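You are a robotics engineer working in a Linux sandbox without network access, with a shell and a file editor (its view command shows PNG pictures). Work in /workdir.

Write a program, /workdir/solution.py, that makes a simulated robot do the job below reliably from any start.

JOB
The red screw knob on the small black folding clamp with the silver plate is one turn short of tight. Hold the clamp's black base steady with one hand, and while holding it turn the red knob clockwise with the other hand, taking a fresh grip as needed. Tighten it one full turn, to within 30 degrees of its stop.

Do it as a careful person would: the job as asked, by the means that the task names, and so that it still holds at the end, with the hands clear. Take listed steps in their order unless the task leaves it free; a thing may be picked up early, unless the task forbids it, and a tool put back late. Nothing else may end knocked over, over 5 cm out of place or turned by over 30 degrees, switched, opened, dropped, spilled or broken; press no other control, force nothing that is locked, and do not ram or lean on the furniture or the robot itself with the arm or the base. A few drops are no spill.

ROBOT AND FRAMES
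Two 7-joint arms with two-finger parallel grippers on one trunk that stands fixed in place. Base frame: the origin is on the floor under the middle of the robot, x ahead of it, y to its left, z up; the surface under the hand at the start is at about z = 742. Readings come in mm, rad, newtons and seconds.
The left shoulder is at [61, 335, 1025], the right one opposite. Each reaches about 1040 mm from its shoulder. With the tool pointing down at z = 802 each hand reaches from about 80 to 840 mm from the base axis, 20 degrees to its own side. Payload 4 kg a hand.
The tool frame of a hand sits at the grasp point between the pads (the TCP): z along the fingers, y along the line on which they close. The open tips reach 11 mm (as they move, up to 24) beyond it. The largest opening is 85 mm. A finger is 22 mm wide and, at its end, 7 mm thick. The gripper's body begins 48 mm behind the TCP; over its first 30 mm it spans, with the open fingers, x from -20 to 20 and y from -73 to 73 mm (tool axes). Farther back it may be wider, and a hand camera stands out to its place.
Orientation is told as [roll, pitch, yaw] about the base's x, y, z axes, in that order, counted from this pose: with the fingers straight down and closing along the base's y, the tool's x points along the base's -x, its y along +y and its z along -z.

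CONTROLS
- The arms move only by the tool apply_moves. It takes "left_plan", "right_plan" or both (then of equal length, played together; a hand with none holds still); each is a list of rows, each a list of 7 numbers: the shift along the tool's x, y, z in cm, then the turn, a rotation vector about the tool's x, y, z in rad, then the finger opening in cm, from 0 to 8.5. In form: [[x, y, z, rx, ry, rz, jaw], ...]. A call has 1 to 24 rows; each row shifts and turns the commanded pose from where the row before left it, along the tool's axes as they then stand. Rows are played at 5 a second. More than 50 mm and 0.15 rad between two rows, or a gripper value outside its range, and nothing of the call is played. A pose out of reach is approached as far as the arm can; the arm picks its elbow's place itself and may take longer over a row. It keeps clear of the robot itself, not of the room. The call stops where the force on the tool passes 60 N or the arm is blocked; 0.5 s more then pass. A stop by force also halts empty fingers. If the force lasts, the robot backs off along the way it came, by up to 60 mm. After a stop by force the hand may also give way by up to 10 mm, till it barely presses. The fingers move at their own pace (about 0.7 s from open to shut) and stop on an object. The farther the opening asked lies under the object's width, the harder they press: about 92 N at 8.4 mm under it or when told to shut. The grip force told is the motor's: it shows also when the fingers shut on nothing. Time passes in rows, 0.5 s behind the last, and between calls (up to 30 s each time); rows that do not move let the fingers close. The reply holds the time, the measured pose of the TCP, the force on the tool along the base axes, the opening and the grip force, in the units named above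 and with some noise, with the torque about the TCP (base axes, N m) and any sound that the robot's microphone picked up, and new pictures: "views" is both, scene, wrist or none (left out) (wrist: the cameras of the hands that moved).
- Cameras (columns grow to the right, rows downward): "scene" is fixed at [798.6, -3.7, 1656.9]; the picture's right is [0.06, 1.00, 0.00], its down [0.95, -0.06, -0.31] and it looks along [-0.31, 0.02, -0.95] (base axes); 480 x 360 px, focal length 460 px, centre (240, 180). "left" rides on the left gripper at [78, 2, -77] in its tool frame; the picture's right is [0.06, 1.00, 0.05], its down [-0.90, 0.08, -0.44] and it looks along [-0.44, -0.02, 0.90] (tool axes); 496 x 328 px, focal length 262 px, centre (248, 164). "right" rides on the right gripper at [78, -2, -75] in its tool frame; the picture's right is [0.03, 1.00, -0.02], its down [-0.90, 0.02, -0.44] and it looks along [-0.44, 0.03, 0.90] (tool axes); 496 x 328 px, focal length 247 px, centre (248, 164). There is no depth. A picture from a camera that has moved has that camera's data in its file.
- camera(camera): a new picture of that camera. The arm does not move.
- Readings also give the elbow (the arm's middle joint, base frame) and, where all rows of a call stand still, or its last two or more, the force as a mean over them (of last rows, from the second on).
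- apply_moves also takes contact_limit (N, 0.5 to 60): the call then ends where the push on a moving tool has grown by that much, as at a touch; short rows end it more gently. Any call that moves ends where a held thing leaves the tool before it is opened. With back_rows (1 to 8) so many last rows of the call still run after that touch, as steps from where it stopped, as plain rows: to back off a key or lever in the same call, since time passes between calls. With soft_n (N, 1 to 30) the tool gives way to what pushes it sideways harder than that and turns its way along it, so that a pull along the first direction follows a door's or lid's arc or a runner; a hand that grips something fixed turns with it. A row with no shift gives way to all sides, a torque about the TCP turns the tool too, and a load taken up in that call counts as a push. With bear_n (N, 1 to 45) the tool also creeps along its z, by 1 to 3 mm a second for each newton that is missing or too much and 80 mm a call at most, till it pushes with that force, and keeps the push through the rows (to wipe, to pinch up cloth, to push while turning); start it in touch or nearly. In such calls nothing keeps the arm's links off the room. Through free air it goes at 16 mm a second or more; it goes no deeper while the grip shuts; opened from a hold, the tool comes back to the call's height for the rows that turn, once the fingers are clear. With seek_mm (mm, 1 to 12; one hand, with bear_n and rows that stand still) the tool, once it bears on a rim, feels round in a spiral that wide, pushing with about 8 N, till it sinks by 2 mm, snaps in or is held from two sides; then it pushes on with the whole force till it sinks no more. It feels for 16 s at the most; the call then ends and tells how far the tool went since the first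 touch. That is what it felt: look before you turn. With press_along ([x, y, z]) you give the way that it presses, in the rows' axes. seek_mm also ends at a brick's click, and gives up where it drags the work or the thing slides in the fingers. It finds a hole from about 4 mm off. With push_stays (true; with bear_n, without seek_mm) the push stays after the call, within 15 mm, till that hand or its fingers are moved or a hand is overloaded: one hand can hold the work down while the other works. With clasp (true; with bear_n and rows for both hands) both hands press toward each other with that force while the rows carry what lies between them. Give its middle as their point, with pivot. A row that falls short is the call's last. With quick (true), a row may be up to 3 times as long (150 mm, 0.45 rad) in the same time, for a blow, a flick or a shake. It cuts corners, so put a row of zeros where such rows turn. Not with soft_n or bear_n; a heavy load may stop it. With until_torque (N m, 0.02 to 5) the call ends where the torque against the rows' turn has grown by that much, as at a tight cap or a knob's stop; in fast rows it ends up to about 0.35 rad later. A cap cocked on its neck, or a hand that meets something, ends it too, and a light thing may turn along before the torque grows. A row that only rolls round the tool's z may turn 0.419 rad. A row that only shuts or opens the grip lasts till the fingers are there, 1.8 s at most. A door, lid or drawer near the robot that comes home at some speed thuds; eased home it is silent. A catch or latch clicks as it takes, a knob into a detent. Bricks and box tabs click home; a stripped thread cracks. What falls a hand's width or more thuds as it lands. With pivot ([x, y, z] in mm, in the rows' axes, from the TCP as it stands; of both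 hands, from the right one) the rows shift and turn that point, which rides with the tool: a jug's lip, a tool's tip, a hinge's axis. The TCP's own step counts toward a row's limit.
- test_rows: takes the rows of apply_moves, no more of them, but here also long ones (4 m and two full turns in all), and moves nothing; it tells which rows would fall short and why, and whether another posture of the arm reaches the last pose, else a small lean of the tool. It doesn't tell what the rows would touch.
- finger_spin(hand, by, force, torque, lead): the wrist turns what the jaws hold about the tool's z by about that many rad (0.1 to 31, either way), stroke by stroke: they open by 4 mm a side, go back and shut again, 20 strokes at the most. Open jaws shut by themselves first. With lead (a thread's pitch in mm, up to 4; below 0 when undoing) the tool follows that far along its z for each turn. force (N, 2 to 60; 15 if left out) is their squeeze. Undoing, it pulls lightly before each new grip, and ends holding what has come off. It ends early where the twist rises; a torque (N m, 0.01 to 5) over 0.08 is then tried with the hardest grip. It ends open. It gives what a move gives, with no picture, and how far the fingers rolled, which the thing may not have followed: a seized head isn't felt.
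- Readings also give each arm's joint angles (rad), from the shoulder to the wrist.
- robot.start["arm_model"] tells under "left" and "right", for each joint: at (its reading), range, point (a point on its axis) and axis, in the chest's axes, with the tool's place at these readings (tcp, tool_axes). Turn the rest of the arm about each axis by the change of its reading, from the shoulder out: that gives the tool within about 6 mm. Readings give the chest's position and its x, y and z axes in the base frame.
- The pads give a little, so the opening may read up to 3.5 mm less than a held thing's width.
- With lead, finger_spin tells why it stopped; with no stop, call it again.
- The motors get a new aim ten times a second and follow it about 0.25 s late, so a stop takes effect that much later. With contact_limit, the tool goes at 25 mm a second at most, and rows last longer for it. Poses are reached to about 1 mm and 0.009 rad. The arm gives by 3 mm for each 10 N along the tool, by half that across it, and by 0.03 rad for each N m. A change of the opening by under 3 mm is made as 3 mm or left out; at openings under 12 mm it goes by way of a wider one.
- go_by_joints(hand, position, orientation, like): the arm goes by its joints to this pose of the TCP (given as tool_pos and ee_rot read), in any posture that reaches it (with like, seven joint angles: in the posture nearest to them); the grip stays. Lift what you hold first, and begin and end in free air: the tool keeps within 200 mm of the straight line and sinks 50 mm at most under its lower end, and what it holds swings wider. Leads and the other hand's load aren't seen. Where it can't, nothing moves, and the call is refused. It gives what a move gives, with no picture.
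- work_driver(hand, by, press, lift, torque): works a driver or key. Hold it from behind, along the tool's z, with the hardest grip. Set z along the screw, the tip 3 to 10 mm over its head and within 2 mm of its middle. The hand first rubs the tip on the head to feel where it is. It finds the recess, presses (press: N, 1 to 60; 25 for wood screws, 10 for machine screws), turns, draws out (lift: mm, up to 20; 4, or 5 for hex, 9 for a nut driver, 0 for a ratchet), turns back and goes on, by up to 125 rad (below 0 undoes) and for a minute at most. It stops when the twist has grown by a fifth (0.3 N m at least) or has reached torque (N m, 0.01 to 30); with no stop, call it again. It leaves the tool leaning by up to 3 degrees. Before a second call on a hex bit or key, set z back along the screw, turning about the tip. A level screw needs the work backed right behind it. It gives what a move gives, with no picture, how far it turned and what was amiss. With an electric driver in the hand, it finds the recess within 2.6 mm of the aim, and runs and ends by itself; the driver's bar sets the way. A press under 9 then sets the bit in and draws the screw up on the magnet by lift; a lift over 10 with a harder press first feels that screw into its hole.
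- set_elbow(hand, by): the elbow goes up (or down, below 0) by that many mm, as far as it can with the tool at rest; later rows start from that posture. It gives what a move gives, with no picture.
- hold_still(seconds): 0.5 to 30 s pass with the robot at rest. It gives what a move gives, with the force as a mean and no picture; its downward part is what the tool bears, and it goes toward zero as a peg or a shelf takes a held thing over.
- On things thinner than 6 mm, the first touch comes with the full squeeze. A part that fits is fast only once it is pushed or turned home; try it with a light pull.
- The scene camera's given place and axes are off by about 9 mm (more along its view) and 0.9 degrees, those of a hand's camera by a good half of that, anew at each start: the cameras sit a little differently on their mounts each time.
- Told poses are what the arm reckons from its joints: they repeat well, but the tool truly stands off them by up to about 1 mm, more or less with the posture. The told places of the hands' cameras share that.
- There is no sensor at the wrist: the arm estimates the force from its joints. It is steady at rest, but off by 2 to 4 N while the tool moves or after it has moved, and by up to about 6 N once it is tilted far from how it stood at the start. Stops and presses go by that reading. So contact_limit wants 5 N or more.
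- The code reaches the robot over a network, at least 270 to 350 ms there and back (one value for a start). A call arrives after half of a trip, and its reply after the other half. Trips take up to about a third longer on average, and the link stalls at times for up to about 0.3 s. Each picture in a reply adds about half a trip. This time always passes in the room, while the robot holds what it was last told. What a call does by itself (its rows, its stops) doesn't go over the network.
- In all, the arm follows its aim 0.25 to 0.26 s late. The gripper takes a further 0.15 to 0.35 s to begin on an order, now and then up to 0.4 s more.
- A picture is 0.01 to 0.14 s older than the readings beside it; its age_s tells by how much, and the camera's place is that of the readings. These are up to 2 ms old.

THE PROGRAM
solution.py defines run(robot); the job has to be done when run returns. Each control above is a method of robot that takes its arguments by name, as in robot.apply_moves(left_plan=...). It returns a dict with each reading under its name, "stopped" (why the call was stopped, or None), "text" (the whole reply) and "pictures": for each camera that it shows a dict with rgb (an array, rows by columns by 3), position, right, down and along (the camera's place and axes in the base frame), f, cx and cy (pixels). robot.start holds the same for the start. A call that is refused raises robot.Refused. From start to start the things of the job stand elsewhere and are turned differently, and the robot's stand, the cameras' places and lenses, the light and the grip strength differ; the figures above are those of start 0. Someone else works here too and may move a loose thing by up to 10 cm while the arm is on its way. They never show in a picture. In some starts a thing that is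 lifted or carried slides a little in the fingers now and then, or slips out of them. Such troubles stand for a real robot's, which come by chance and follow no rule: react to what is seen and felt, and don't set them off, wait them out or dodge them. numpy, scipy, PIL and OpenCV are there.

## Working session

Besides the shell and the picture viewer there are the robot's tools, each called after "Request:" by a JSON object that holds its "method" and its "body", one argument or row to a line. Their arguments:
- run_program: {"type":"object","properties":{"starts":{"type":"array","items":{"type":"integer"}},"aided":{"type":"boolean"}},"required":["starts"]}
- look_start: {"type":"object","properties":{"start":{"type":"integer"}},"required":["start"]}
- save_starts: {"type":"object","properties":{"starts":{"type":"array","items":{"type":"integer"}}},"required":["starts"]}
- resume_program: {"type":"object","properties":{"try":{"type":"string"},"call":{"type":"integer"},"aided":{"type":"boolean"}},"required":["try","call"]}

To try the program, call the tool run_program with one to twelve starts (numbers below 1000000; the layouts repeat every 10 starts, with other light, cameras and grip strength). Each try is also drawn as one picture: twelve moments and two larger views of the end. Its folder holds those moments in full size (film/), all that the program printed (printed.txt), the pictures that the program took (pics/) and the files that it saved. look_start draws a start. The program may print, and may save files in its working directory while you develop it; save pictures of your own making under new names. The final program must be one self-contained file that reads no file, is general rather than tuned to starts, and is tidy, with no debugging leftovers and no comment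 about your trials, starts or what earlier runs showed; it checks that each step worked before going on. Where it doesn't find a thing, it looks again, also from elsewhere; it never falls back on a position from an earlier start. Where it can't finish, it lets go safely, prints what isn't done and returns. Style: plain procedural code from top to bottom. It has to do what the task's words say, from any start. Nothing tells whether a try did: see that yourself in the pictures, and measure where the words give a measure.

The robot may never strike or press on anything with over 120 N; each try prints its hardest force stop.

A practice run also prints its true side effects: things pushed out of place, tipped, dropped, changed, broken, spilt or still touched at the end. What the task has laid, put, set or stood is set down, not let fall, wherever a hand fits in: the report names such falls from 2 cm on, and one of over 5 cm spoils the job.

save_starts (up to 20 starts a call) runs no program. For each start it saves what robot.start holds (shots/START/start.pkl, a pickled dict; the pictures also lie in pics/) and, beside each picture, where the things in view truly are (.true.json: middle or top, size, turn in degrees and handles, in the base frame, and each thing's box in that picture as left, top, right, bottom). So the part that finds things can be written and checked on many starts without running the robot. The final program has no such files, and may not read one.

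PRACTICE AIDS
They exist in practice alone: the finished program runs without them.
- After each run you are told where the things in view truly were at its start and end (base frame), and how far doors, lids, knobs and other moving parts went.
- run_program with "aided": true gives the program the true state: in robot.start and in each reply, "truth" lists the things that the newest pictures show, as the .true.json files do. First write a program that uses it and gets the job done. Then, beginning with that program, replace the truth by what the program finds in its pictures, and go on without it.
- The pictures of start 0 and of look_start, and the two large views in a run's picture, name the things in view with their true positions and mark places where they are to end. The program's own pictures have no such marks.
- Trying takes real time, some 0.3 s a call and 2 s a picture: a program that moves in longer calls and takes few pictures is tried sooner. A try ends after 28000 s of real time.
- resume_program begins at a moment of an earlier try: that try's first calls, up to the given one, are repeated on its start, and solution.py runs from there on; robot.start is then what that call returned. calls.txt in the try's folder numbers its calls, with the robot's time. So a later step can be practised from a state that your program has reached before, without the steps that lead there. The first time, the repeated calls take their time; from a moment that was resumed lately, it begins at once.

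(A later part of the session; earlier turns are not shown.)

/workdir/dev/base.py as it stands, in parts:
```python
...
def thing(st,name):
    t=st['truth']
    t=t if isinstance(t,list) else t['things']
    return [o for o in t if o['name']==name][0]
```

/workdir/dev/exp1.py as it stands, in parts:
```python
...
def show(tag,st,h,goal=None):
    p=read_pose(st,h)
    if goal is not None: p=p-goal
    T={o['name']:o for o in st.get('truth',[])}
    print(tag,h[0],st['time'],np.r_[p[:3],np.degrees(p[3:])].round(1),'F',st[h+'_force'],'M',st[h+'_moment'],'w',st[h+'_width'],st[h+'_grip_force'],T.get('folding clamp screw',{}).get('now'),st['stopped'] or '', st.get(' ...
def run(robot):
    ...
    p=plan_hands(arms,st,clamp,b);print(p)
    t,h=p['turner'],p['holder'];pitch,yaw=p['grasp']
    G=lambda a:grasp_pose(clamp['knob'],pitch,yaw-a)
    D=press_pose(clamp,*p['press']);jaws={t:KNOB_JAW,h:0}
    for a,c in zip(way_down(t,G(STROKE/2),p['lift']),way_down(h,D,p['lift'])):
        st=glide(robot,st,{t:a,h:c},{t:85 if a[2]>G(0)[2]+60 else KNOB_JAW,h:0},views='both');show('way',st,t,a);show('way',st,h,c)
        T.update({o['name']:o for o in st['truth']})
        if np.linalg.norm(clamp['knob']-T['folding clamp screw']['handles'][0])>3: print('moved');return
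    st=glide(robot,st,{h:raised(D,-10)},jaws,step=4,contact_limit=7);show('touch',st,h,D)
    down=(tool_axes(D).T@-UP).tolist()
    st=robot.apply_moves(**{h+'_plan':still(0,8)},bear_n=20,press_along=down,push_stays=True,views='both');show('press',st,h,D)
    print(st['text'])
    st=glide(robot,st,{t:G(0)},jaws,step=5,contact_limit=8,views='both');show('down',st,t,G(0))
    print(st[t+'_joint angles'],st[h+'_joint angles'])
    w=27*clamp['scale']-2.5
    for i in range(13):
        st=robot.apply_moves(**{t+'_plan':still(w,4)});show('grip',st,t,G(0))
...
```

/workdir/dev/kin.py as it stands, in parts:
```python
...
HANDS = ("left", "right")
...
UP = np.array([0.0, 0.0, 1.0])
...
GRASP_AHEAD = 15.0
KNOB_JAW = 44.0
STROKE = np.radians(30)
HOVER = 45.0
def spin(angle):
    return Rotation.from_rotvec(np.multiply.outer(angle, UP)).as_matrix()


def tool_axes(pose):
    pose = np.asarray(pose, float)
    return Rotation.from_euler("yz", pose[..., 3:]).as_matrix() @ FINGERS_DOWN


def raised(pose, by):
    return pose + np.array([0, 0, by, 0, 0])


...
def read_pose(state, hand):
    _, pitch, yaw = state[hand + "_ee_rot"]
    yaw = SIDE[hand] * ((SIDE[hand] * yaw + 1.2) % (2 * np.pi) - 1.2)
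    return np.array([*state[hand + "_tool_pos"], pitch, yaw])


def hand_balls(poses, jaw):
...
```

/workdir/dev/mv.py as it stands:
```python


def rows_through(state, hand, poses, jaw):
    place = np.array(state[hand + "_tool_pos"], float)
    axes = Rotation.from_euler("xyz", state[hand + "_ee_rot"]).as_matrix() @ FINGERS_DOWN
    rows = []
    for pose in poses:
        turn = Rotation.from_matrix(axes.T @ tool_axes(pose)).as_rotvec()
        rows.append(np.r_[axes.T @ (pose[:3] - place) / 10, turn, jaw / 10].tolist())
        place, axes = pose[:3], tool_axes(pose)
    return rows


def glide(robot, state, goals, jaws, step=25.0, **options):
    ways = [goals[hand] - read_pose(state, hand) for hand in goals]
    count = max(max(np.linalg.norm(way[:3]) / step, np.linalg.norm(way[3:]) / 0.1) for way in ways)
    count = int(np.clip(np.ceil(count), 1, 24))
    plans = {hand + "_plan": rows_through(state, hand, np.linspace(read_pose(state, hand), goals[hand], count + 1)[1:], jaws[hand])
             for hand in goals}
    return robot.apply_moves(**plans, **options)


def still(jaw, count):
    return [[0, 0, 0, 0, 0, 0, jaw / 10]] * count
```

View /workdir/pics/b.png

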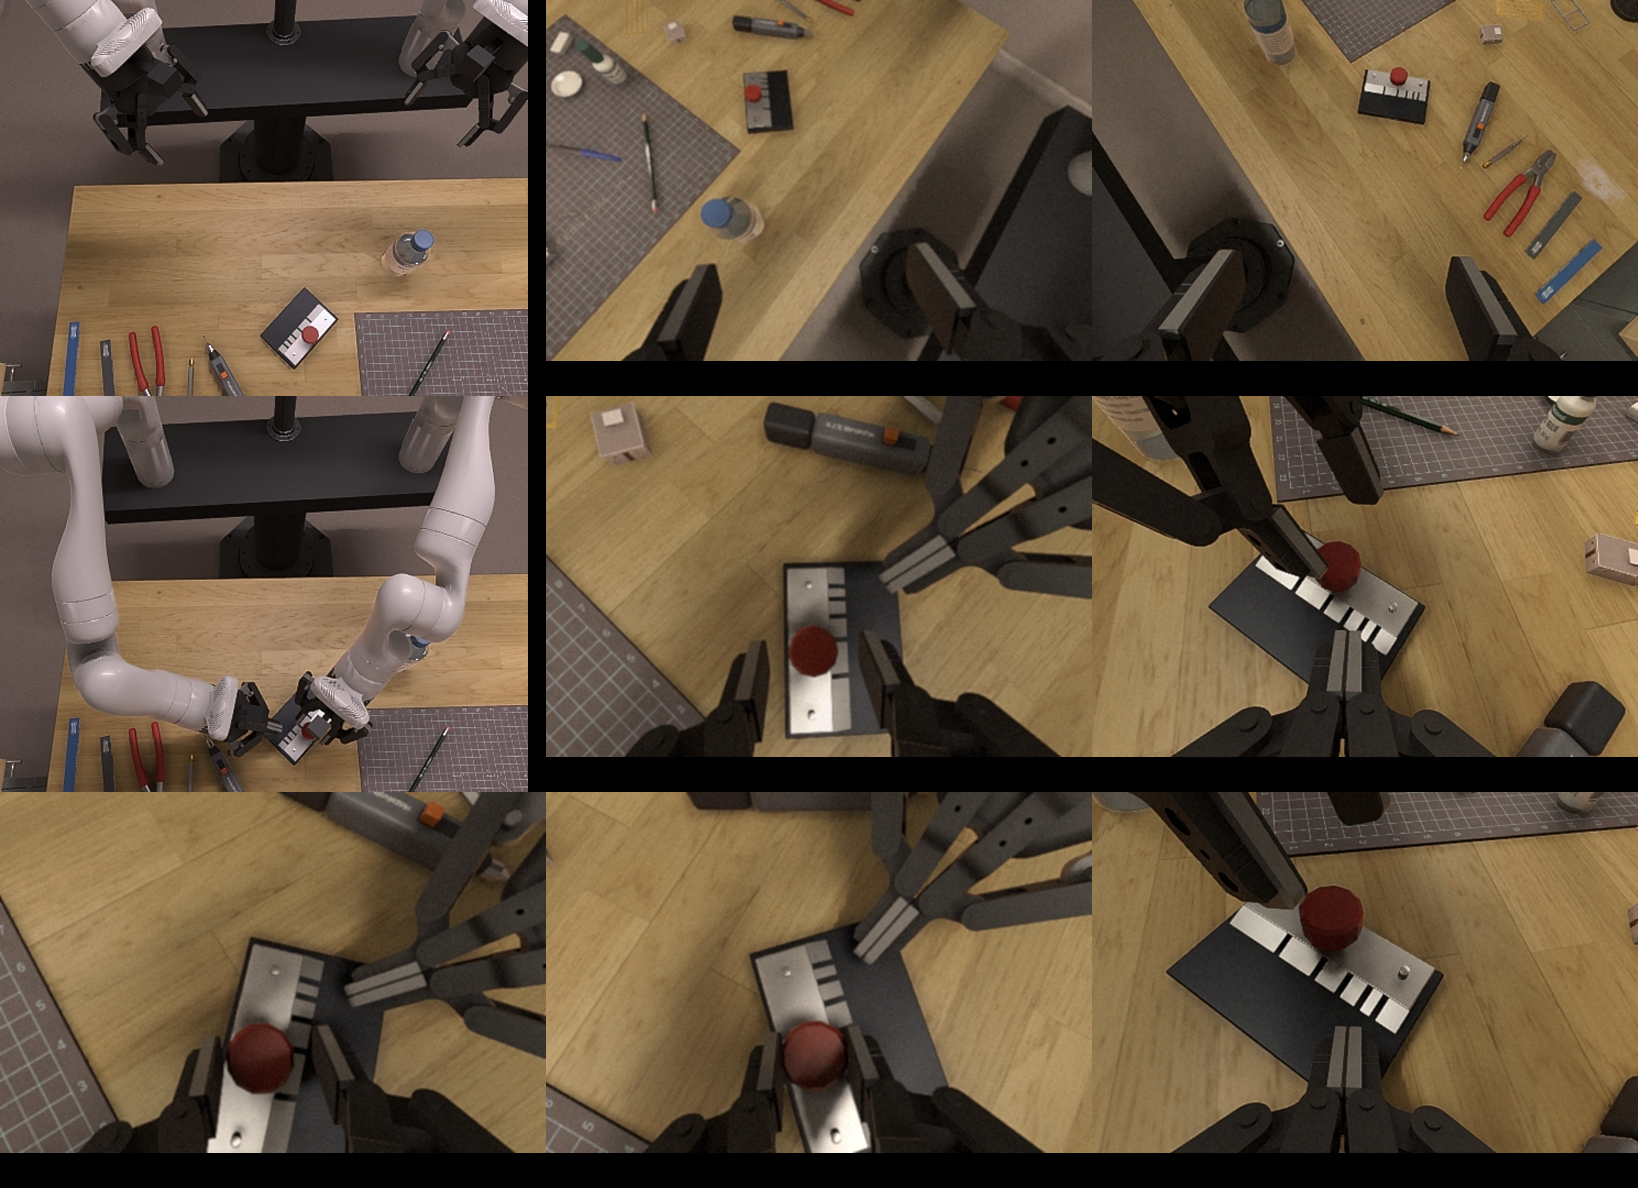

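```bash
cd /workdir; python3 - <<'EOF'
s=open('dev/exp1.py').read()
s=s.replace("st['stopped'] or '', st.get('sound','')","T.get('folding clamp screw',{}).get('centre'),T.get('folding clamp',{}).get('yaw'),T.get('folding clamp',{}).get('tilt'),(st['stopped'] or '')[:70], [ (k,v) for k,v in st.items() if 'sound' in k or 'heard' in k] or ''")
a=s.index("    st=glide(robot,st,{h:raised(D,-10)}")
s=s[:a]+'''    robot.camera(camera=t)
    st=glide(robot,st,{h:raised(D,8)},jaws,step=8);show('near',st,h,D)
    st=glide(robot,st,{h:raised(D,-10)},jaws,step=1,contact_limit=6);show('touch',st,h,D)
    robot.camera(camera=t)
    down=(tool_axes(D).T@-UP).tolist()
    st=robot.apply_moves(**{h+'_plan':still(0,8)},bear_n=30,press_along=down,push_stays=True);show('press',st,h,D)
    robot.camera(camera=t)
    st=robot.hold_still(seconds=5);show('press',st,h,D)
    robot.camera(camera=t)
    st=glide(robot,st,{t:G(0)},jaws,step=5,contact_limit=8,views='wrist');show('down',st,t,G(0))
    w=29.5*clamp['scale']-2.5
    for i in range(14):
        st=robot.apply_moves(**{t+'_plan':still(w,4)})
        if i<2 or i>10: show('grip',st,t,G(0))
        st=robot.apply_moves(**{t+'_plan':rows_through(st,t,[G(a) for a in np.linspace(0,STROKE,9 if i<11 else 24)[1:]],w)},until_torque=0.3,views='wrist');show('turn',st,t,G(STROKE))
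        stop=st['stopped']
        if i>10: show('hold',st,h,D)
        st=robot.apply_moves(**{t+'_plan':still(KNOB_JAW+4,3)})
        if i==0 or i>10:show('open',st,t,G(STROKE))
        if stop and i>10:break
        st=glide(robot,st,{t:G(0)},{t:KNOB_JAW+4})
    st=glide(robot,st,{t:raised(read_pose(st,t),HOVER)},jaws)
    st=glide(robot,st,{h:raised(D,HOVER)},jaws,views='both');show('off',st,h,D)
    st=glide(robot,st,{h:raised(D,HOVER)},jaws);show('off',st,h,D)
'''
open('dev/exp2.py','w').write(s)
EOF
cat dev/kin.py dev/mv.py dev/exp2.py > solution.py
```

```text
(no output)
```

Request:
{"method": "run_program", "body": {
  "starts": [8],
  "aided": true
}}

```text
start 8: the program ran to its end; ended at 23 s after 6 calls; force stops 0; side effects: none; picture: runs/005_start8/film.png
truly, at the start (base frame, mm): folding clamp middle [694.0, -39.0, 816.0], turned -48.0 degrees; folding clamp screw middle [712.0, -24.0, 835.0], turned to 720.0 degrees (shut 0.0, open 1080.0); water bottle cap middle [581.0, 169.0, 961.0], turned 109.0 degrees; water bottle middle [581.0, 169.0, 883.0], turned 109.0 degrees
truly, at the end (base frame, mm): folding clamp middle [613.0, -8.0, 816.0], turned -52.0 degrees; folding clamp screw middle [631.0, 6.0, 835.0], turned to 720.0 degrees (shut 0.0, open 1080.0); folding clamp plate middle [630.0, 6.0, 816.0], slid to 2.1 (shut 0.0, open 3.0); micro drill switch middle [769.0, -183.0, 829.0], slid to 0.0 (shut 0.0, open 15.0); cordless micro drill middle [774.0, -180.0, 812.0], turned -62.0 degrees; micro drill chuck middle [719.0, -209.0, 812.0], turned to -0.0 degrees (shut 0.0, open 360.0); micro drill battery middle [840.0, -146.0, 812.0], turned -62.0 degrees; pin vice middle [792.0, -247.0, 804.0],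 turned -4.0 degrees; water bottle middle [581.0, 169.0, 883.0], turned 109.0 degrees; water bottle cap middle [581.0, 169.0, 961.0], turned 109.0 degrees; pencil middle [795.0, 179.0, 807.0], turned -41.0 degrees; small deckhouse middle [940.0, -52.0, 808.0], turned -122.0 degrees; pliers middle [766.0, -325.0, 808.0], turned 11.0 degrees; glue bottle middle [959.0, 90.0, 846.0], turned -108.0 degrees; sanding stick middle [764.0, -395.0, 803.0], turned 8.0 degrees; empty brass fret middle [1040.0, -40.0, 800.0], turned -46.0 degrees
truly, parts that move: folding clamp screw turns from 0 (shut) to 1080 (open) degrees: 720 at the start, 720 to 720 on the way, 720 at the end; micro drill chuck turns from 0 (shut) to 360 (open) degrees: -0 at the start, -0 to -0 on the way, -0 at the end; micro drill switch slides from 0 (shut) to 15 (open) mm: 0 at the start, 0 to 0 on the way, 0 at the end; folding clamp plate slides from 0 (shut) to 3 (open) mm: 2.1 at the start, 2.1 to 2.1 on the way, 2.1 at the end
survey l 5.5 [ 0.4 -0.3  0.1  0.2 -0.1] F [-0.4, -4.4, 0.8] M [0.42, 0.09, 0.06] w 85.2 0.0 720.0 [712.0, -24.0, 835.0] -48.0 0  
[-0.01 -0.05 -0.15  1.73 -0.47  1.03  0.88] [0.047, -0.052, -0.098, 1.73, -0.469, 1.03, 0.883]
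survey r 12.7 [-0.4 -0.1 -0.6 -0.2  0.1] F [-1.9, -1.4, -0.8] M [0.14, -0.22, 0.01] w 85.2 0.0 720.0 [712.0, -24.0, 835.0] -48.0 0  
[-0.15 -0.06 -0.08  1.74 -0.54  1.14  1.1 ] [-0.023, -0.063, 0.038, 1.738, -0.527, 1.133, 1.08]
{'cost': np.float64(3.954389956246855), 'turner': 'left', 'holder': 'right', 'grasp': (np.float64(0.5235987755982988), np.float64(2.6179938779914944)), 'press': (42, np.float64(0.8377580409572782), np.float64(-1.8325957145940461)), 'lift': np.float64(198.79999999999995), 'dbg': array([18.65, 67.34, 46.58,  1.12,  0.76]), 'tq': array([ 0.2 ,  0.96, -0.34,  1.16, -0.08,  0.64,  0.76]), 'hq': array([-0.03,  0.99, -0.09,  1.33, -1.04,  0.88,  2.02])}
way l 18.1 [ 0.5 -0.3 -1.  -0.4 -0.1] F [-0.9, -0.6, 0.8] M [0.17, -0.05, -0.06] w 85.2 0.0 720.0 [712.0, -24.0, 835.0] -48.0 0  
way r 18.1 [ 0.7  1.   1.   0.1 -0.2] F [-0.1, -1.3, -0.7] M [0.15, -0.09, -0.01] w 0.0 72.2 720.0 [712.0, -24.0, 835.0] -48.0 0  
way l 20.4 [-0.5  0.2  0.5  0.   0.1] F [-0.3, -3.0, 0.6] M [0.37, -0.03, -0.08] w 85.2 0.0 720.0 [712.0, -24.0, 835.0] -48.0 0  
way r 20.4 [-0.5 -0.4 -1.2  0.  -0.4] F [-0.1, -2.0, 0.0] M [0.21, 0.02, 0.3] w 0.0 72.5 720.0 [712.0, -24.0, 835.0] -48.0 0  
way l 22.7 [ 0.1 -0.2  0.3  0.2 -0. ] F [0.3, -2.3, -0.3] M [0.19, -0.01, -0.1] w 44.4 0.1 720.0 [660.0, -4.0, 835.0] -51.0 0  
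way r 22.7 [-0.2  0.3  0.4  0.   0.2] F [1.0, -0.4, 1.1] M [-0.15, 0.04, 0.26] w 0.0 72.3 720.0 [660.0, -4.0, 835.0] -51.0 0  
moved
```

```bash
cd /workdir; sed -n 10,30p runs/005_start8/printed.txt | cut -c1-220; ls runs/005_start8/pics/*.png | xargs -n1 basename | tr '\n' ' '
```

```text
way l 22.7 [ 0.1 -0.2  0.3  0.2 -0. ] F [0.3, -2.3, -0.3] M [0.19, -0.01, -0.1] w 44.4 0.1 720.0 [660.0, -4.0, 835.0] -51.0 0  
way r 22.7 [-0.2  0.3  0.4  0.   0.2] F [1.0, -0.4, 1.1] M [-0.15, 0.04, 0.26] w 0.0 72.3 720.0 [660.0, -4.0, 835.0] -51.0 0  
moved
000_left.png 000_right.png 000_scene.png 005_left.png 005_right.png 005_scene.png 006_left.png 006_right.png 006_scene.png 007_left.png 007_right.png 007_scene.png 008_left.png 008_right.png 008_scene.png 
```

Request:
{"method": "run_program", "body": {
  "starts": [8],
  "aided": true
}}

```text
start 8: the program ran to its end; ended at 194 s after 74 calls; force stops 0; side effects: none; picture: runs/006_start8/film.png
truly, at the start (base frame, mm): folding clamp middle [694.0, -39.0, 816.0], turned -48.0 degrees; folding clamp screw middle [712.0, -24.0, 835.0], turned to 720.0 degrees (shut 0.0, open 1080.0); water bottle cap middle [581.0, 169.0, 961.0], turned 109.0 degrees; water bottle middle [581.0, 169.0, 883.0], turned 109.0 degrees
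truly, at the end (base frame, mm): folding clamp middle [683.0, -44.0, 816.0], turned -40.0 degrees; folding clamp screw middle [698.0, -27.0, 835.0], turned to 1066.6 degrees (shut 0.0, open 1080.0); folding clamp plate middle [697.0, -27.0, 815.0], slid to 3.1 (shut 0.0, open 3.0); cordless micro drill middle [774.0, -180.0, 812.0], turned -62.0 degrees; micro drill chuck middle [719.0, -209.0, 812.0], turned to -0.0 degrees (shut 0.0, open 360.0); micro drill battery middle [840.0, -146.0, 812.0], turned -62.0 degrees; pin vice middle [792.0, -247.0, 804.0], turned -4.0 degrees; water bottle middle [581.0, 169.0, 883.0], turned 109.0 degrees; pencil middle [795.0, 179.0, 807.0], turned -41.0 degrees; water bottle cap middle [581.0, 169.0, 961.0], turned 109.0 degrees; small deckhouse middle [940.0, -52.0, 808.0], turned -122.0 degrees; pliers middle [766.0, -325.0, 808.0], turned 11.0 degrees; glue bottle middle [959.0, 90.0, 846.0], turned -108.0 degrees; sanding stick middle [764.0, -395.0, 803.0], turned 8.0 degrees; glue dish middle [1020.0, 158.0, 808.0], turned -93.0 degrees; sanding stick middle [727.0, -465.0, 803.0], turned -1.0 degrees
truly, parts that move: folding clamp screw turns from 0 (shut) to 1080 (open) degrees: 720 at the start, 711.5 to 1066.6 on the way, 1066.6 at the end; micro drill chuck turns from 0 (shut) to 360 (open) degrees: -0 at the start, -0 to -0 on the way, -0 at the end; micro drill switch slides from 0 (shut) to 15 (open) mm: 0 at the start, 0 to 0 on the way, 0 at the end; folding clamp plate slides from 0 (shut) to 3 (open) mm: 2.1 at the start, 2.1 to 3.1 on the way, 3.1 at the end
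.0 0  
turn l 105.3 [-1.  -0.8 -0.7  0.  -0.3] F [0.3, -0.5, 1.5] M [0.77, -0.01, -0.02] w 31.2 19.5 853.8 [711.0, -23.0, 835.0] -41.0 0  
turn l 113.8 [-0.6 -1.1  1.3 -0.1 -0.2] F [0.1, -2.3, 4.4] M [0.79, -0.21, 0.05] w 31.2 19.5 884.1 [711.0, -22.0, 835.0] -41.0 0  
turn l 124.0 [-0.8 -0.3 -0.8 -0.1 -0.2] F [-1.8, -2.7, -3.5] M [0.45, -0.19, 0.03] w 31.2 18.6 914.7 [710.0, -21.0, 835.0] -41.0 0  
turn l 134.1 [-0.1 -1.   2.7 -0.2 -0.3] F [-2.6, 0.6, 3.6] M [0.71, 0.01, -0.1] w 31.2 19.5 944.7 [711.0, -22.0, 835.0] -41.0 0  
turn l 144.6 [-1.6 -0.4 -2.3 -0.2 -0.2] F [0.8, 1.5, -2.8] M [0.47, -0.05, -0.17] w 31.2 16.8 976.0 [710.0, -22.0, 835.0] -41.0 0  
grip l 151.7 [2.1 0.1 2.4 0.3 0.5] F [2.2, -1.8, -0.1] M [0.63, 0.03, 0.08] w 31.6 20.3 976.9 [710.0, -21.0, 835.0] -41.0 0  
turn l 157.1 [-1.5 -2.2  2.3 -0.1  0.1] F [0.3, -3.4, 5.5] M [0.62, 0.04, -0.11] w 31.6 20.3 1007.6 [708.0, -21.0, 835.0] -40.0 0  
hold r 157.1 [ 5.5  1.6 -1.8  1.6  2. ] F [-1.4, -4.7, 29.1] M [0.59, -0.16, 0.3] w 0.0 83.3 1007.6 [708.0, -21.0, 835.0] -40.0 0  
open l 160.2 [-1.9 -2.3  2.   0.   0.1] F [0.0, -4.7, 0.5] M [0.63, 0.12, -0.08] w 47.6 0.1 1007.6 [708.0, -21.0, 835.0] -40.0 0  
grip l 164.4 [ 0.8  1.1 -2.2 -0.4 -0.1] F [0.2, -5.1, 1.5] M [0.25, 0.16, 0.02] w 31.2 15.8 1007.5 [709.0, -21.0, 835.0] -40.0 0  
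turn l 169.8 [-0.   0.  -1.9 -0.4  0.2] F [-1.7, -4.3, -3.4] M [0.31, 0.07, -0.13] w 31.2 16.3 1036.4 [710.0, -20.0, 835.0] -41.0 0  
hold r 169.8 [ 6.6  3.2 -1.7  1.8  1.8] F [0.4, -1.8, 28.1] M [0.55, -0.27, 0.02] w 0.0 82.5 1036.4 [710.0, -20.0, 835.0] -41.0 0  
open l 172.6 [-0.   0.  -1.5 -0.4  0.2] F [0.0, -1.3, -0.6] M [0.18, 0.1, -0.1] w 48.4 0.1 1036.4 [710.0, -20.0, 835.0] -41.0 0  
grip l 176.8 [1.  2.6 1.3 0.4 0. ] F [0.1, -0.5, -0.1] M [0.42, -0.05, -0.11] w 31.2 20.1 1036.9 [710.0, -20.0, 835.0] -41.0 0  
turn l 182.6 [-0.4  0.   1.5 -0.3  0.1] F [-3.0, 0.6, 2.8] M [0.3, 0.0, -0.01] w 31.2 19.9 1066.5 [710.0, -20.0, 835.0] -41.0 0  
hold r 182.6 [ 7.   2.6 -1.8  1.7  1.9] F [-0.4, -3.1, 29.9] M [0.49, -0.17, 0.15] w 0.0 82.9 1066.5 [710.0, -20.0, 835.0] -41.0 0  
open l 185.7 [-0.5 -0.3  1.4 -0.2 -0. ] F [-1.4, -3.4, -0.2] M [0.5, -0.06, 0.09] w 48.0 0.1 1066.6 [710.0, -20.0, 835.0] -41.0 0  
off r 191.7 [-5.5 -1.2 19.7 -1.6 -1.6] F [0.1, -1.2, 0.8] M [-0.07, -0.01, 0.17] w 0.0 67.1 1066.6 [698.0, -27.0, 835.0] -40.0 0  
off r 193.3 [ 0.6  0.  45.3  0.  -0.2] F [-1.5, -1.6, -0.6] M [0.06, -0.21, -0.1] w 0.0 67.0 1066.6 [698.0, -27.0, 835.0] -40.0 0
```

```bash
cd /workdir; sed -n 12,30p runs/006_start8/printed.txt | cut -c1-200; ls runs/006_start8/pics/*.png | xargs -n1 basename | tr '\n' ' '
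```

```text
near r 25.8 [-0.2 -0.4  8.2  0.  -0. ] F [-0.5, -1.1, 0.2] M [0.01, -0.01, 0.24] w 0.0 67.1 720.0 [712.0, -24.0, 835.0] -48.0 0  
touch r 29.7 [ 0.4  0.1 -1.1  0.   0.5] F [-0.4, -3.7, 1.7] M [0.16, -0.05, 0.29] w 0.0 67.2 720.0 [712.0, -23.0, 835.0] -48.0 0 stopped in row 15 (right hand): the force on the tool changed by as mu 
press r 32.7 [ 4.9  2.6 -1.7  1.5  1.9] F [-3.5, -4.1, 30.3] M [0.49, -0.02, 0.31] w 0.0 82.7 720.0 [717.0, -20.0, 835.0] -48.0 0  
press r 39.2 [ 4.9  2.6 -1.7  1.5  1.9] F [-3.4, -4.0, 30.2] M [0.5, -0.02, 0.29] w 0.0 82.4 720.0 [717.0, -20.0, 835.0] -48.0 0  
down l 42.6 [1.2 0.4 0.1 0.2 0. ] F [-0.7, -3.4, -0.2] M [0.29, -0.1, 0.12] w 44.4 0.0 720.0 [717.0, -20.0, 835.0] -48.0 0  
grip l 44.8 [2.5 4.6 1.1 0.2 0.1] F [0.5, 0.1, 0.5] M [0.27, -0.03, 0.12] w 30.8 18.3 720.3 [717.0, -20.0, 835.0] -48.0 0  
turn l 47.3 [ 2.6  2.7  1.3 -0.2 -0. ] F [3.7, 3.0, 2.4] M [0.54, -0.26, 0.0] w 30.8 17.8 749.8 [716.0, -23.0, 835.0] -47.0 0  
open l 50.4 [ 3.4  2.4  0.8 -0.  -0.1] F [0.7, -3.4, 0.8] M [0.44, 0.1, -0.12] w 48.4 0.0 749.6 [717.0, -22.0, 835.0] -48.0 0  
grip l 54.5 [ 0.2  2.4 -0.5  0.1  0.4] F [3.5, 3.7, -0.2] M [0.53, -0.31, 0.22] w 30.4 15.3 718.2 [716.0, -23.0, 835.0] -47.0 0  
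turn l 57.1 [ 0.4  1.1 -0.3 -0.1 -0.2] F [3.5, 5.0, 2.4] M [0.67, -0.16, 0.03] w 30.4 15.8 749.6 [715.0, -25.0, 835.0] -46.0 0  
turn l 66.9 [-1.5 -2.6 -0.3 -0.2 -0.2] F [1.8, 4.0, 3.2] M [0.52, 0.16, -0.17] w 30.4 16.4 753.2 [711.0, -26.0, 835.0] -42.0 0  
turn l 77.1 [-1.  -1.5  0.1 -0.1 -0.1] F [-1.0, 4.3, 2.5] M [0.64, -0.45, 0.16] w 31.2 22.9 759.2 [711.0, -24.0, 835.0] -41.0 0  
turn l 86.4 [-0.6 -0.9 -0.7 -0.3 -0.1] F [0.4, 0.0, 2.3] M [0.98, -0.2, 0.07] w 30.8 18.3 788.7 [711.0, -23.0, 835.0] -41.0 0  
turn l 95.7 [-0.5 -1.   0.6 -0.  -0.5] F [1.1, 0.5, 1.3] M [0.54, -0.06, -0.14] w 31.2 19.3 821.0 [711.0, -23.0, 835.0] -41.0 0  
turn l 105.3 [-1.  -0.8 -0.7  0.  -0.3] F [0.3, -0.5, 1.5] M [0.77, -0.01, -0.02] w 31.2 19.5 853.8 [711.0, -23.0, 835.0] -41.0 0  
turn l 113.8 [-0.6 -1.1  1.3 -0.1 -0.2] F [0.1, -2.3, 4.4] M [0.79, -0.21, 0.05] w 31.2 19.5 884.1 [711.0, -22.0, 835.0] -41.0 0  
turn l 124.0 [-0.8 -0.3 -0.8 -0.1 -0.2] F [-1.8, -2.7, -3.5] M [0.45, -0.19, 0.03] w 31.2 18.6 914.7 [710.0, -21.0, 835.0] -41.0 0  
turn l 134.1 [-0.1 -1.   2.7 -0.2 -0.3] F [-2.6, 0.6, 3.6] M [0.71, 0.01, -0.1] w 31.2 19.5 944.7 [711.0, -22.0, 835.0] -41.0 0  
turn l 144.6 [-1.6 -0.4 -2.3 -0.2 -0.2] F [0.8, 1.5, -2.8] M [0.47, -0.05, -0.17] w 31.2 16.8 976.0 [710.0, -22.0, 835.0] -41.0 0  
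000_left.png 000_right.png 000_scene.png 005_left.png 005_right.png 005_scene.png 006_left.png 006_right.png 006_scene.png 007_left.png 007_right.png 007_scene.png 008_left.png 008_right.png 008_scene.png 009_left.png 013_left.png 015_left.png 018_left.png 019_left.png 022_left.png 027_left.png 033_left.png 038_left.png 044_left.png 049_left.png 054_left.png 060_left.png 065_left.png 070_left.png 076_left.png 081_left.png 086_left.png 091_left.png 096_right.png 096_scene.png 
```

```bash
cd /workdir; python3 - <<'EOF'
s=open('dev/exp2.py').read()
s=s[:s.index('def run')]
open('dev/show.py','w').write(s)
EOF
cat > dev/exp3.py <<'EOF'
def arc(st,t,deg,n,jaw):
    p=read_pose(st,t);ax=tool_axes(p).T@-UP
    return {t+'_plan':[[0,0,0,*(ax*np.radians(deg)/n).tolist(),jaw/10]]*n,'pivot':[0,0,GRASP_AHEAD]}
def run(robot):
    st=robot.start;t='left';h='right';P=read_pose(st,t);w=28
    st=robot.apply_moves(left_plan=still(w,4));show('grip',st,t,P)
    for i in range(9):
        st=robot.apply_moves(**arc(st,t,2.5,2,w));show('step',st,t,P)
    print(st['right_force'],st['right_moment'])
    for tq,n in ((0.06,12),(0.1,12),(0.15,12),(0.2,12),(0.15,24)):
        st=robot.apply_moves(**arc(st,t,-25,8,w));show('undo',st,t,P)
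        st=robot.apply_moves(**arc(st,t,30,n,w),until_torque=tq);show(f'tq{tq}',st,t,P)
EOF
cat dev/kin.py dev/mv.py dev/show.py dev/exp3.py > solution.py
```

```text
(no output)
```

Request:
{"method": "resume_program", "body": {
  "try": "runs/006_start8",
  "call": 71,
  "aided": true
}}

```text
start 8: the program ran to its end; ended at 233 s after 20 calls; force stops 0; side effects: bender is still touched; bender screw is still touched; picture: runs/007_start8/film.png
truly, at the start (base frame, mm): folding clamp middle [694.0, -39.0, 816.0], turned -48.0 degrees; folding clamp screw middle [712.0, -24.0, 835.0], turned to 720.0 degrees (shut 0.0, open 1080.0); water bottle cap middle [581.0, 169.0, 961.0], turned 109.0 degrees; water bottle middle [581.0, 169.0, 883.0], turned 109.0 degrees
truly, at the end (base frame, mm): folding clamp middle [697.0, -37.0, 815.0], turned -43.0 degrees; folding clamp screw middle [712.0, -20.0, 835.0], turned to 1066.2 degrees (shut 0.0, open 1080.0); folding clamp plate middle [711.0, -21.0, 815.0], slid to 3.1 (shut 0.0, open 3.0); cordless micro drill middle [774.0, -180.0, 812.0], turned -62.0 degrees; micro drill chuck middle [719.0, -209.0, 812.0], turned to -0.0 degrees (shut 0.0, open 360.0); micro drill battery middle [840.0, -146.0, 812.0], turned -62.0 degrees; pin vice middle [792.0, -247.0, 804.0], turned -4.0 degrees; pencil middle [795.0, 179.0, 807.0], turned -41.0 degrees; water bottle middle [581.0, 169.0, 883.0], turned 109.0 degrees; small deckhouse middle [940.0, -52.0, 808.0], turned -122.0 degrees; pliers middle [766.0, -325.0, 808.0], turned 11.0 degrees; water bottle cap middle [581.0, 169.0, 961.0], turned 109.0 degrees; glue bottle middle [959.0, 90.0, 846.0], turned -108.0 degrees;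 sanding stick middle [764.0, -395.0, 803.0], turned 8.0 degrees; curved tweezers leg middle [889.0, 233.0, 807.0], turned to -0.0 degrees (shut 0.0, open 3.0); sanding stick middle [727.0, -465.0, 803.0], turned -1.0 degrees
truly, parts that move: folding clamp screw turns from 0 (shut) to 1080 (open) degrees: 720 at the start, 711.5 to 1080 on the way, 1066.2 at the end; micro drill chuck turns from 0 (shut) to 360 (open) degrees: -0 at the start, -0 to -0 on the way, -0 at the end; folding clamp plate slides from 0 (shut) to 3 (open) mm: 2.1 at the start, 2.1 to 3.1 on the way, 3.1 at the end; curved tweezers leg turns from 0 (shut) to 3 (open) degrees: -0 at the start, -0 to -0 on the way, -0 at the end
 M [0.49, 0.03, 0.07] w 31.2 24.6 1077.3 [710.0, -20.0, 835.0] -41.0 0  
step l 196.2 [  0.7   2.1   0.   -0.3 -12.5] F [0.9, -0.3, 1.7] M [0.36, 0.1, 0.01] w 31.2 24.3 1079.8 [710.0, -20.0, 835.0] -41.0 0  
step l 197.4 [  1.5   2.   -0.1  -0.2 -14.3] F [1.8, -2.4, 1.3] M [0.43, 0.07, 0.53] w 31.2 24.4 1080.0 [711.0, -20.0, 835.0] -41.0 0  
step l 198.8 [  1.8   2.2  -0.1   0.  -17.1] F [4.3, -3.2, 0.8] M [0.51, 0.24, 0.37] w 31.2 24.2 1080.0 [712.0, -20.0, 835.0] -42.0 0  
step l 200.2 [  2.4   2.3  -0.3  -0.1 -19.4] F [3.1, -1.8, 0.2] M [0.41, -0.12, 0.46] w 31.2 23.7 1080.0 [712.0, -21.0, 835.0] -42.0 0  
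step l 201.6 [  2.3   2.7  -0.2   0.  -21.9] F [1.3, -0.7, 1.0] M [0.38, -0.06, 0.31] w 30.8 23.5 1080.0 [712.0, -21.0, 835.0] -42.0 0  
[-1.4, -3.8, 30.4] [0.51, -0.18, 0.1]
undo l 204.0 [ 0.7  1.8 -0.2 -0.1  2.4] F [2.8, 0.5, -1.4] M [0.37, -0.09, 0.01] w 30.8 22.2 1056.0 [711.0, -21.0, 835.0] -42.0 0  
tq0.06 l 207.2 [  1.6   2.4   0.    0.  -22.5] F [0.2, -2.6, 1.9] M [0.39, -0.09, 0.12] w 30.8 21.3 1078.3 [711.0, -21.0, 835.0] -42.0 0 stopped in row 12 (left hand): the torque grew by the amount asked; th 
undo l 209.6 [ 0.6  1.6 -0.3  0.   2.5] F [4.4, 0.0, -0.4] M [0.4, 0.14, -0.01] w 30.8 20.7 1053.3 [711.0, -21.0, 835.0] -42.0 0  
tq0.1 l 213.3 [  1.9   2.6   0.   -0.1 -24.9] F [1.5, -3.3, 0.0] M [0.55, 0.05, 0.0] w 30.4 20.9 1079.3 [711.0, -21.0, 835.0] -42.0 0 stopped in row 12 (left hand): the torque grew by the amount asked; th 
undo l 216.0 [ 0.6  1.8 -0.1  0.   0.2] F [2.3, -0.9, -0.7] M [0.21, -0.03, 0.02] w 30.4 21.1 1054.4 [711.0, -21.0, 835.0] -42.0 0  
tq0.15 l 219.1 [  1.8   3.1   0.   -0.1 -26. ] F [1.3, -2.3, -0.1] M [0.37, -0.08, -0.02] w 30.4 20.4 1078.7 [712.0, -21.0, 835.0] -42.0 0 stopped in row 12 (left hand): the torque grew by the amount asked; th 
undo l 221.7 [ 0.8  2.1 -0.2  0.1 -0.9] F [2.7, -0.5, -1.9] M [0.26, -0.15, -0.1] w 30.4 20.2 1053.8 [711.0, -21.0, 835.0] -42.0 0  
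tq0.2 l 226.6 [  2.8   3.5   0.1   0.  -28. ] F [1.7, -1.5, -0.9] M [0.23, -0.01, -0.07] w 30.4 20.2 1078.5 [713.0, -20.0, 835.0] -43.0 0 stopped in row 12 (left hand): the torque grew by the amount asked; th 
undo l 229.0 [ 1.6  2.6  0.   0.1 -3. ] F [0.4, 0.2, -1.2] M [0.08, -0.29, -0.11] w 30.4 20.5 1053.9 [712.0, -20.0, 835.0] -43.0 0  
tq0.15 l 233.0 [  2.3   3.1   0.3   0.1 -15.4] F [2.2, -2.2, -1.0] M [0.37, -0.08, 0.11] w 30.4 19.8 1066.2 [712.0, -20.0, 835.0] -43.0 0 stopped in row 11 (left hand): the torque grew by the amount asked; th
```

Request:
{"method": "save_starts", "body": {
  "starts": [20,21,22,23,24,25,26,27,28,29,30,31,32,33,34,35,36,37,38,39]
}}

```text
shots/20: start.pkl, pics/000_scene.true.json, pics/000_right.true.json, pics/000_left.true.json
shots/21: start.pkl, pics/000_scene.true.json, pics/000_right.true.json, pics/000_left.true.json
shots/22: start.pkl, pics/000_scene.true.json, pics/000_right.true.json, pics/000_left.true.json
shots/23: start.pkl, pics/000_scene.true.json, pics/000_right.true.json, pics/000_left.true.json
shots/24: start.pkl, pics/000_scene.true.json, pics/000_right.true.json, pics/000_left.true.json
shots/25: start.pkl, pics/000_scene.true.json, pics/000_right.true.json, pics/000_left.true.json
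shots/26: start.pkl, pics/000_scene.true.json, pics/000_right.true.json, pics/000_left.true.json
shots/27: start.pkl, pics/000_scene.true.json, pics/000_right.true.json, pics/000_left.true.json
shots/28: start.pkl, pics/000_scene.true.json, pics/000_right.true.json, pics/000_left.true.json
shots/29: start.pkl, pics/000_scene.true.json, pics/000_right.true.json, pics/000_left.true.json
shots/30: start.pkl, pics/000_scene.true.json, pics/000_right.true.json, pics/000_left.true.json
shots/31: start.pkl, pics/000_scene.true.json, pics/000_right.true.json, pics/000_left.true.json
shots/32: start.pkl, pics/000_scene.true.json, pics/000_right.true.json, pics/000_left.true.json
shots/33: start.pkl, pics/000_scene.true.json, pics/000_right.true.json, pics/000_left.true.json
shots/34: start.pkl, pics/000_scene.true.json, pics/000_right.true.json, pics/000_left.true.json
shots/35: start.pkl, pics/000_scene.true.json, pics/000_right.true.json, pics/000_left.true.json
shots/36: start.pkl, pics/000_scene.true.json, pics/000_right.true.json, pics/000_left.true.json
shots/37: start.pkl, pics/000_scene.true.json, pics/000_right.true.json, pics/000_left.true.json
shots/38: start.pkl, pics/000_scene.true.json, pics/000_right.true.json, pics/000_left.true.json
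shots/39: start.pkl, pics/000_scene.true.json, pics/000_right.true.json, pics/000_left.true.json
```

```bash
cd /workdir; cat > dev/vis.py <<'EOF'

KNOB_WIDTH = 29.5
KNOB_HEIGHT = 11.0
CAP_WIDTH = 32.0
CAP_HEIGHT = 16.0
CAP_OVER_TABLE = 152.0


def ray(picture, pixel):
    way = (picture["along"] + (pixel[0] + 0.5 - picture["cx"]) / picture["f"] * picture["right"]
           + (pixel[1] + 0.5 - picture["cy"]) / picture["f"] * picture["down"])
    return way / np.linalg.norm(way)


def project(picture, points):
    local = (points - picture["position"]) @ np.array([picture["right"], picture["down"], picture["along"]]).T
    zoom = picture["f"] / np.maximum(local[..., 2:], 1.0)
    return local[..., :2] * zoom + [picture["cx"] - 0.5, picture["cy"] - 0.5], zoom[..., 0]


def at_height(sighting, height):
    return sighting["eye"] + sighting["ray"] * (height - sighting["eye"][2]) / sighting["ray"][2]


def log_colours(picture):
    return cv2.split(np.log(cv2.GaussianBlur(picture["rgb"].astype(np.float32), (0, 0), 0.8) + 15))


def round_things(picture, tint, levels, width, height):
    """Blobs of a tint that look like a short upright cylinder, with the range at which it has that size."""
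    found = []
    for level in levels:
        mask = cv2.morphologyEx((tint > level).astype(np.uint8), cv2.MORPH_OPEN, np.ones((3, 3), np.uint8))
        for outline in cv2.findContours(mask, cv2.RETR_EXTERNAL, cv2.CHAIN_APPROX_NONE)[0]:
            hull = cv2.convexHull(outline)
            moments = cv2.moments(hull)
            if moments["m00"] < 30 or cv2.contourArea(outline) < 0.8 * moments["m00"]:
                continue
            middle = np.array([moments["m10"], moments["m01"]]) / moments["m00"]
            way = ray(picture, middle)
            if way[2] > -0.25:
                continue
            rim = spin(np.linspace(0, 2 * np.pi, 24, endpoint=False))[:, :, 0] * width / 2
            shape = np.vstack([rim + UP * height / 2, rim - UP * height / 2])
            distance = 300.0
            for _ in range(3):
                model = cv2.convexHull(project(picture, picture["position"] + distance * way + shape)[0].astype(np.float32))
                distance *= np.sqrt(cv2.contourArea(model) / moments["m00"])
            overlap = cv2.intersectConvexConvex(model, hull.astype(np.float32))[0] / moments["m00"]
            if overlap > 0.86:
                found.append({"eye": picture["position"], "ray": way, "range": distance, "roundness": overlap, "level": level})
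    return found


def clamp_pattern():
    """Points around the knob, each marked as bare base (0), plate (1) or table beside the base (2)."""
    along, across = (grid.ravel() for grid in np.meshgrid(np.arange(-70, 71, 4.0), np.arange(-74, 31, 4.0)))
    kind = np.where((abs(along) < 60) & (abs(across + 22) < 42), 0, 2)
    kind[(abs(along) < 56) & (abs(across + 4) < 20)] = 1
    keep = np.hypot(along, across) > 20
    return np.c_[along, across, np.choose(kind, [-24.0, -20.0, -28.0])][keep], kind[keep]


def hide_hands(picture, grey, state):
    for hand in HANDS:
        balls = hand_balls(read_pose(state, hand)[None], state[hand + "_width"])[0]
        balls = balls[(balls[:, :3] - picture["position"]) @ picture["along"] > 1.5 * balls[:, 3]]
        for pixel, zoom, radius in zip(*project(picture, balls[:, :3]), balls[:, 3]):
            cv2.circle(grey, (int(pixel[0]), int(pixel[1])), int(0.8 * zoom * radius), np.nan, -1)


def pattern_scores(picture, grey, knob, yaws):
    points, kind = clamp_pattern()
    pixels = project(picture, knob + points @ spin(yaws).transpose(0, 2, 1))[0].astype(np.float32)
    values = np.ma.masked_invalid(cv2.remap(grey, pixels, None, cv2.INTER_LINEAR, borderValue=np.nan))
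    values = np.ma.minimum(values, 0.8 * np.ma.median(values[:, kind == 2]))
    means = np.ma.stack([values[:, kind == k].mean(1) for k in range(3)], 1)
    misfit = ((values - means[:, kind]) ** 2).mean(1) / (values.var(1) + 4)
    darker = (means[:, 0] < means[:, 1]) & (means[:, 0] < 0.85 * means[:, 2])
    return ((1 - misfit) * darker * (values.count(1) > len(kind) / 3)).filled(0)


def sight_clamp(picture, state):
    red, green, blue = log_colours(picture)
    redness = red - green - 0.5 * np.maximum(green - blue, 0)
    grey = cv2.GaussianBlur(picture["rgb"][..., :2].astype(np.float32).mean(2), (0, 0), 0.7)
    hide_hands(picture, grey, state)
    best, tried = None, []
    for knob in sorted(round_things(picture, redness, (0.25, 0.35, 0.5, 0.7), KNOB_WIDTH, KNOB_HEIGHT), key=lambda thing: -thing["roundness"]):
        if any(np.linalg.norm(knob["ray"] - way) * knob["range"] < 5 for way in tried):
            continue
        tried.append(knob["ray"])
        yaw, distance = 0.0, knob["range"]
        for turns, stretches in ((np.arange(0, 360, 5), np.arange(0.8, 1.15, 0.06)), (np.arange(-5, 5.1, 0.5), np.arange(0.94, 1.061, 0.01))):
            yaws, distances = yaw + np.radians(turns), distance * stretches
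            scores = np.array([pattern_scores(picture, grey, knob["eye"] + each * knob["ray"], yaws) for each in distances])
            row, column = np.unravel_index(scores.argmax(), scores.shape)
            yaw, distance = yaws[column], distances[row]
        if scores.max() > (best["score"] if best else 0.1):
            best = {**knob, "range": distance, "yaw": yaw, "score": scores.max(), "r0": knob["range"]}
    return best


def sight_caps(picture):
    red, green, blue = log_colours(picture)
    return round_things(picture, blue - red, (0.05, 0.15, 0.25, 0.4, 0.55), CAP_WIDTH, CAP_HEIGHT)
EOF
cat > dev/tvis.py <<'EOF'
exec(open('dev/kin.py').read());exec(open('dev/vis.py').read())
import pickle,json,time,sys
np.set_printoptions(suppress=True,linewidth=200)
for s in range(int(sys.argv[1]),int(sys.argv[2])):
    st=pickle.load(open(f'shots/{s}/start.pkl','rb'))
    T={o['name']:o for c in ('scene','left','right') for o in json.load(open(f'shots/{s}/pics/000_{c}.true.json'))['things']}
    K=np.array(T['folding clamp screw']['handles'][0]);sc=T['folding clamp']['size'][0]/120;C=np.array(T['water bottle cap']['centre'])
    o=f'{s:2d}'
    for c in ('scene','left','right'):
        p=st['pictures'][c];r=sight_clamp(p,st)
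        o+=' | '+('%.2f e%3.0f y%4.0f s%.2f'%(r['score'],np.linalg.norm(at_height(r,K[2])-K),(np.degrees(r['yaw'])-T['folding clamp']['yaw']+180)%360-180,r['range']*sc/np.linalg.norm(K-r['eye'])) if r else '-'.center(21))
        caps=sight_caps(p);g=[x for x in caps if np.linalg.norm(at_height(x,C[2])-C)<35]
        o+=' c%d/%d'%(len(g),len(caps)-len(g))
    print(o)
EOF
time python3 dev/tvis.py 0 40
```

```text
 0 | 0.82 e 14 y  -0 s1.03 c3/2 | 0.41 e  4 y   7 s1.01 c4/0 | 0.43 e 10 y  -5 s0.99 c3/1
 1 | 0.93 e  9 y   1 s1.03 c3/0 |           -           c0/0 | 0.84 e  5 y  -2 s0.98 c4/0
 2 | 0.94 e  8 y   1 s1.00 c3/0 | 0.81 e  8 y   4 s0.98 c4/0 |           -           c3/0
 3 | 0.86 e 10 y  -2 s1.01 c2/0 |           -           c3/0 | 0.81 e  6 y   0 s0.97 c0/0
 4 | 0.93 e 25 y   0 s1.00 c4/0 | 0.62 e  7 y  -2 s0.98 c0/0 | 0.73 e  4 y  -1 s0.98 c4/0
 5 | 0.89 e  9 y  -0 s1.00 c2/0 |           -           c0/0 | 0.68 e  8 y  -2 s0.97 c4/0
 6 | 0.86 e 21 y  -0 s0.99 c2/0 | 0.71 e 12 y   2 s0.98 c0/0 | 0.40 e  3 y   0 s0.92 c3/1
 7 | 0.84 e  8 y   0 s1.01 c2/0 |           -           c4/0 | 0.55 e  6 y  -5 s1.00 c3/0
 8 | 0.91 e 23 y   0 s1.00 c3/0 | 0.74 e 16 y  -2 s1.00 c3/0 |           -           c0/0
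 9 | 0.77 e 10 y   1 s0.99 c2/0 | 0.36 e  4 y   2 s1.01 c4/0 | 0.73 e 10 y   2 s0.97 c0/0
10 | 0.93 e  4 y  -0 s0.99 c4/1 |           -           c2/0 |           -           c0/0
11 | 0.86 e  7 y   0 s1.01 c4/0 |           -           c0/1 |           -           c4/0
12 | 0.95 e 14 y   0 s0.99 c3/0 | 0.81 e  1 y   0 s0.99 c0/1 | 0.70 e  7 y   2 s1.00 c4/0
13 | 0.96 e 12 y   0 s1.02 c0/1 |           -           c4/0 | 0.80 e  6 y  -1 s1.00 c3/1
14 | 0.86 e 10 y   0 s1.02 c4/0 |           -           c0/0 | 0.68 e  6 y   0 s0.98 c4/2
15 | 0.85 e 18 y  -0 s0.98 c2/0 | 0.53 e  7 y   0 s0.96 c0/0 |           -           c2/0
16 | 0.94 e 14 y   0 s1.01 c1/0 | 0.74 e  9 y   2 s0.96 c4/0 | 0.41 e  9 y   2 s0.89 c0/0
17 | 0.94 e  1 y   2 s0.99 c3/0 |           -           c3/0 |           -           c3/2
18 | 0.94 e  4 y   0 s1.00 c3/0 | 0.72 e  5 y  -0 s0.97 c3/0 | 0.72 e 17 y  -3 s0.94 c0/0
19 | 0.79 e 20 y   2 s1.01 c2/0 | 0.40 e  8 y   2 s0.98 c4/0 | 0.74 e  2 y   1 s0.98 c0/1
20 | 0.80 e  9 y   0 s1.02 c3/0 | 0.44 e  8 y   5 s1.01 c3/0 | 0.67 e 11 y  -4 s0.99 c3/1
21 | 0.95 e 16 y   0 s0.99 c4/3 |           -           c0/0 |           -           c4/0
22 | 0.85 e  6 y   0 s0.99 c5/1 | 0.78 e  6 y   1 s1.00 c1/3 | 0.77 e  6 y   1 s0.99 c4/3
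23 | 0.88 e 12 y  -1 s1.01 c0/0 | 0.85 e 11 y  -0 s1.00 c4/0 | 0.79 e 10 y   1 s1.01 c3/1
24 | 0.88 e  9 y  -0 s0.98 c5/0 | 0.62 e  2 y  -2 s1.02 c0/0 | 0.75 e  4 y   0 s0.97 c5/0
25 | 0.94 e 18 y   0 s1.00 c4/0 | 0.61 e  4 y   0 s0.96 c0/0 | 0.81 e 10 y   0 s0.96 c4/1
26 | 0.94 e  5 y   0 s0.99 c2/0 |           -           c4/0 | 0.45 e 13 y   0 s0.95 c4/0
27 | 0.92 e  3 y   0 s0.98 c3/0 |           -           c0/0 | 0.30 e 12 y  -7 s1.02 c0/2
28 | 0.91 e 12 y  -0 s1.01 c3/0 |           -           c4/0 | 0.72 e  2 y  -4 s0.98 c0/0
29 | 0.93 e  5 y   0 s0.99 c2/0 | 0.53 e  7 y   5 s0.98 c4/0 | 0.66 e  5 y   2 s0.98 c3/3
30 | 0.91 e  2 y  -1 s1.02 c3/0 |           -           c4/0 |           -           c4/0
31 | 0.84 e 10 y  -1 s1.00 c4/0 |           -           c0/0 | 0.75 e  5 y  -0 s0.98 c5/0
32 | 0.92 e 20 y   1 s0.99 c4/0 |           -           c0/0 | 0.74 e  4 y   2 s0.97 c4/4
33 | 0.93 e 24 y   0 s1.00 c2/0 | 0.90 e  3 y  -0 s1.00 c4/0 |           -           c0/1
34 | 0.91 e 11 y   0 s1.01 c4/0 | 0.72 e  9 y  -0 s1.00 c0/0 | 0.80 e  5 y   0 s1.00 c5/0
35 | 0.86 e 10 y   0 s1.02 c4/0 | 0.64 e 10 y  -1 s0.92 c4/0 |           -           c3/0
36 | 0.59 e  9 y  -2 s1.05 c2/0 | 0.64 e 13 y   2 s0.92 c4/0 |           -           c4/0
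37 | 0.88 e  9 y  -0 s1.00 c2/0 | 0.39 e  8 y   4 s0.90 c0/0 | 0.51 e  2 y  -2 s1.04 c4/0
38 | 0.92 e  4 y   0 s1.02 c1/0 | 0.37 e  6 y   0 s0.92 c3/0 | 0.74 e  2 y  -2 s0.98 c0/0
39 | 0.84 e  1 y   0 s0.98 c3/0 | 0.44 e  6 y   0 s0.94 c4/0 | 0.74 e  8 y   0 s0.98 c0/0
real	0m9.018s
user	0m7.858s
sys	0m0.843s
```

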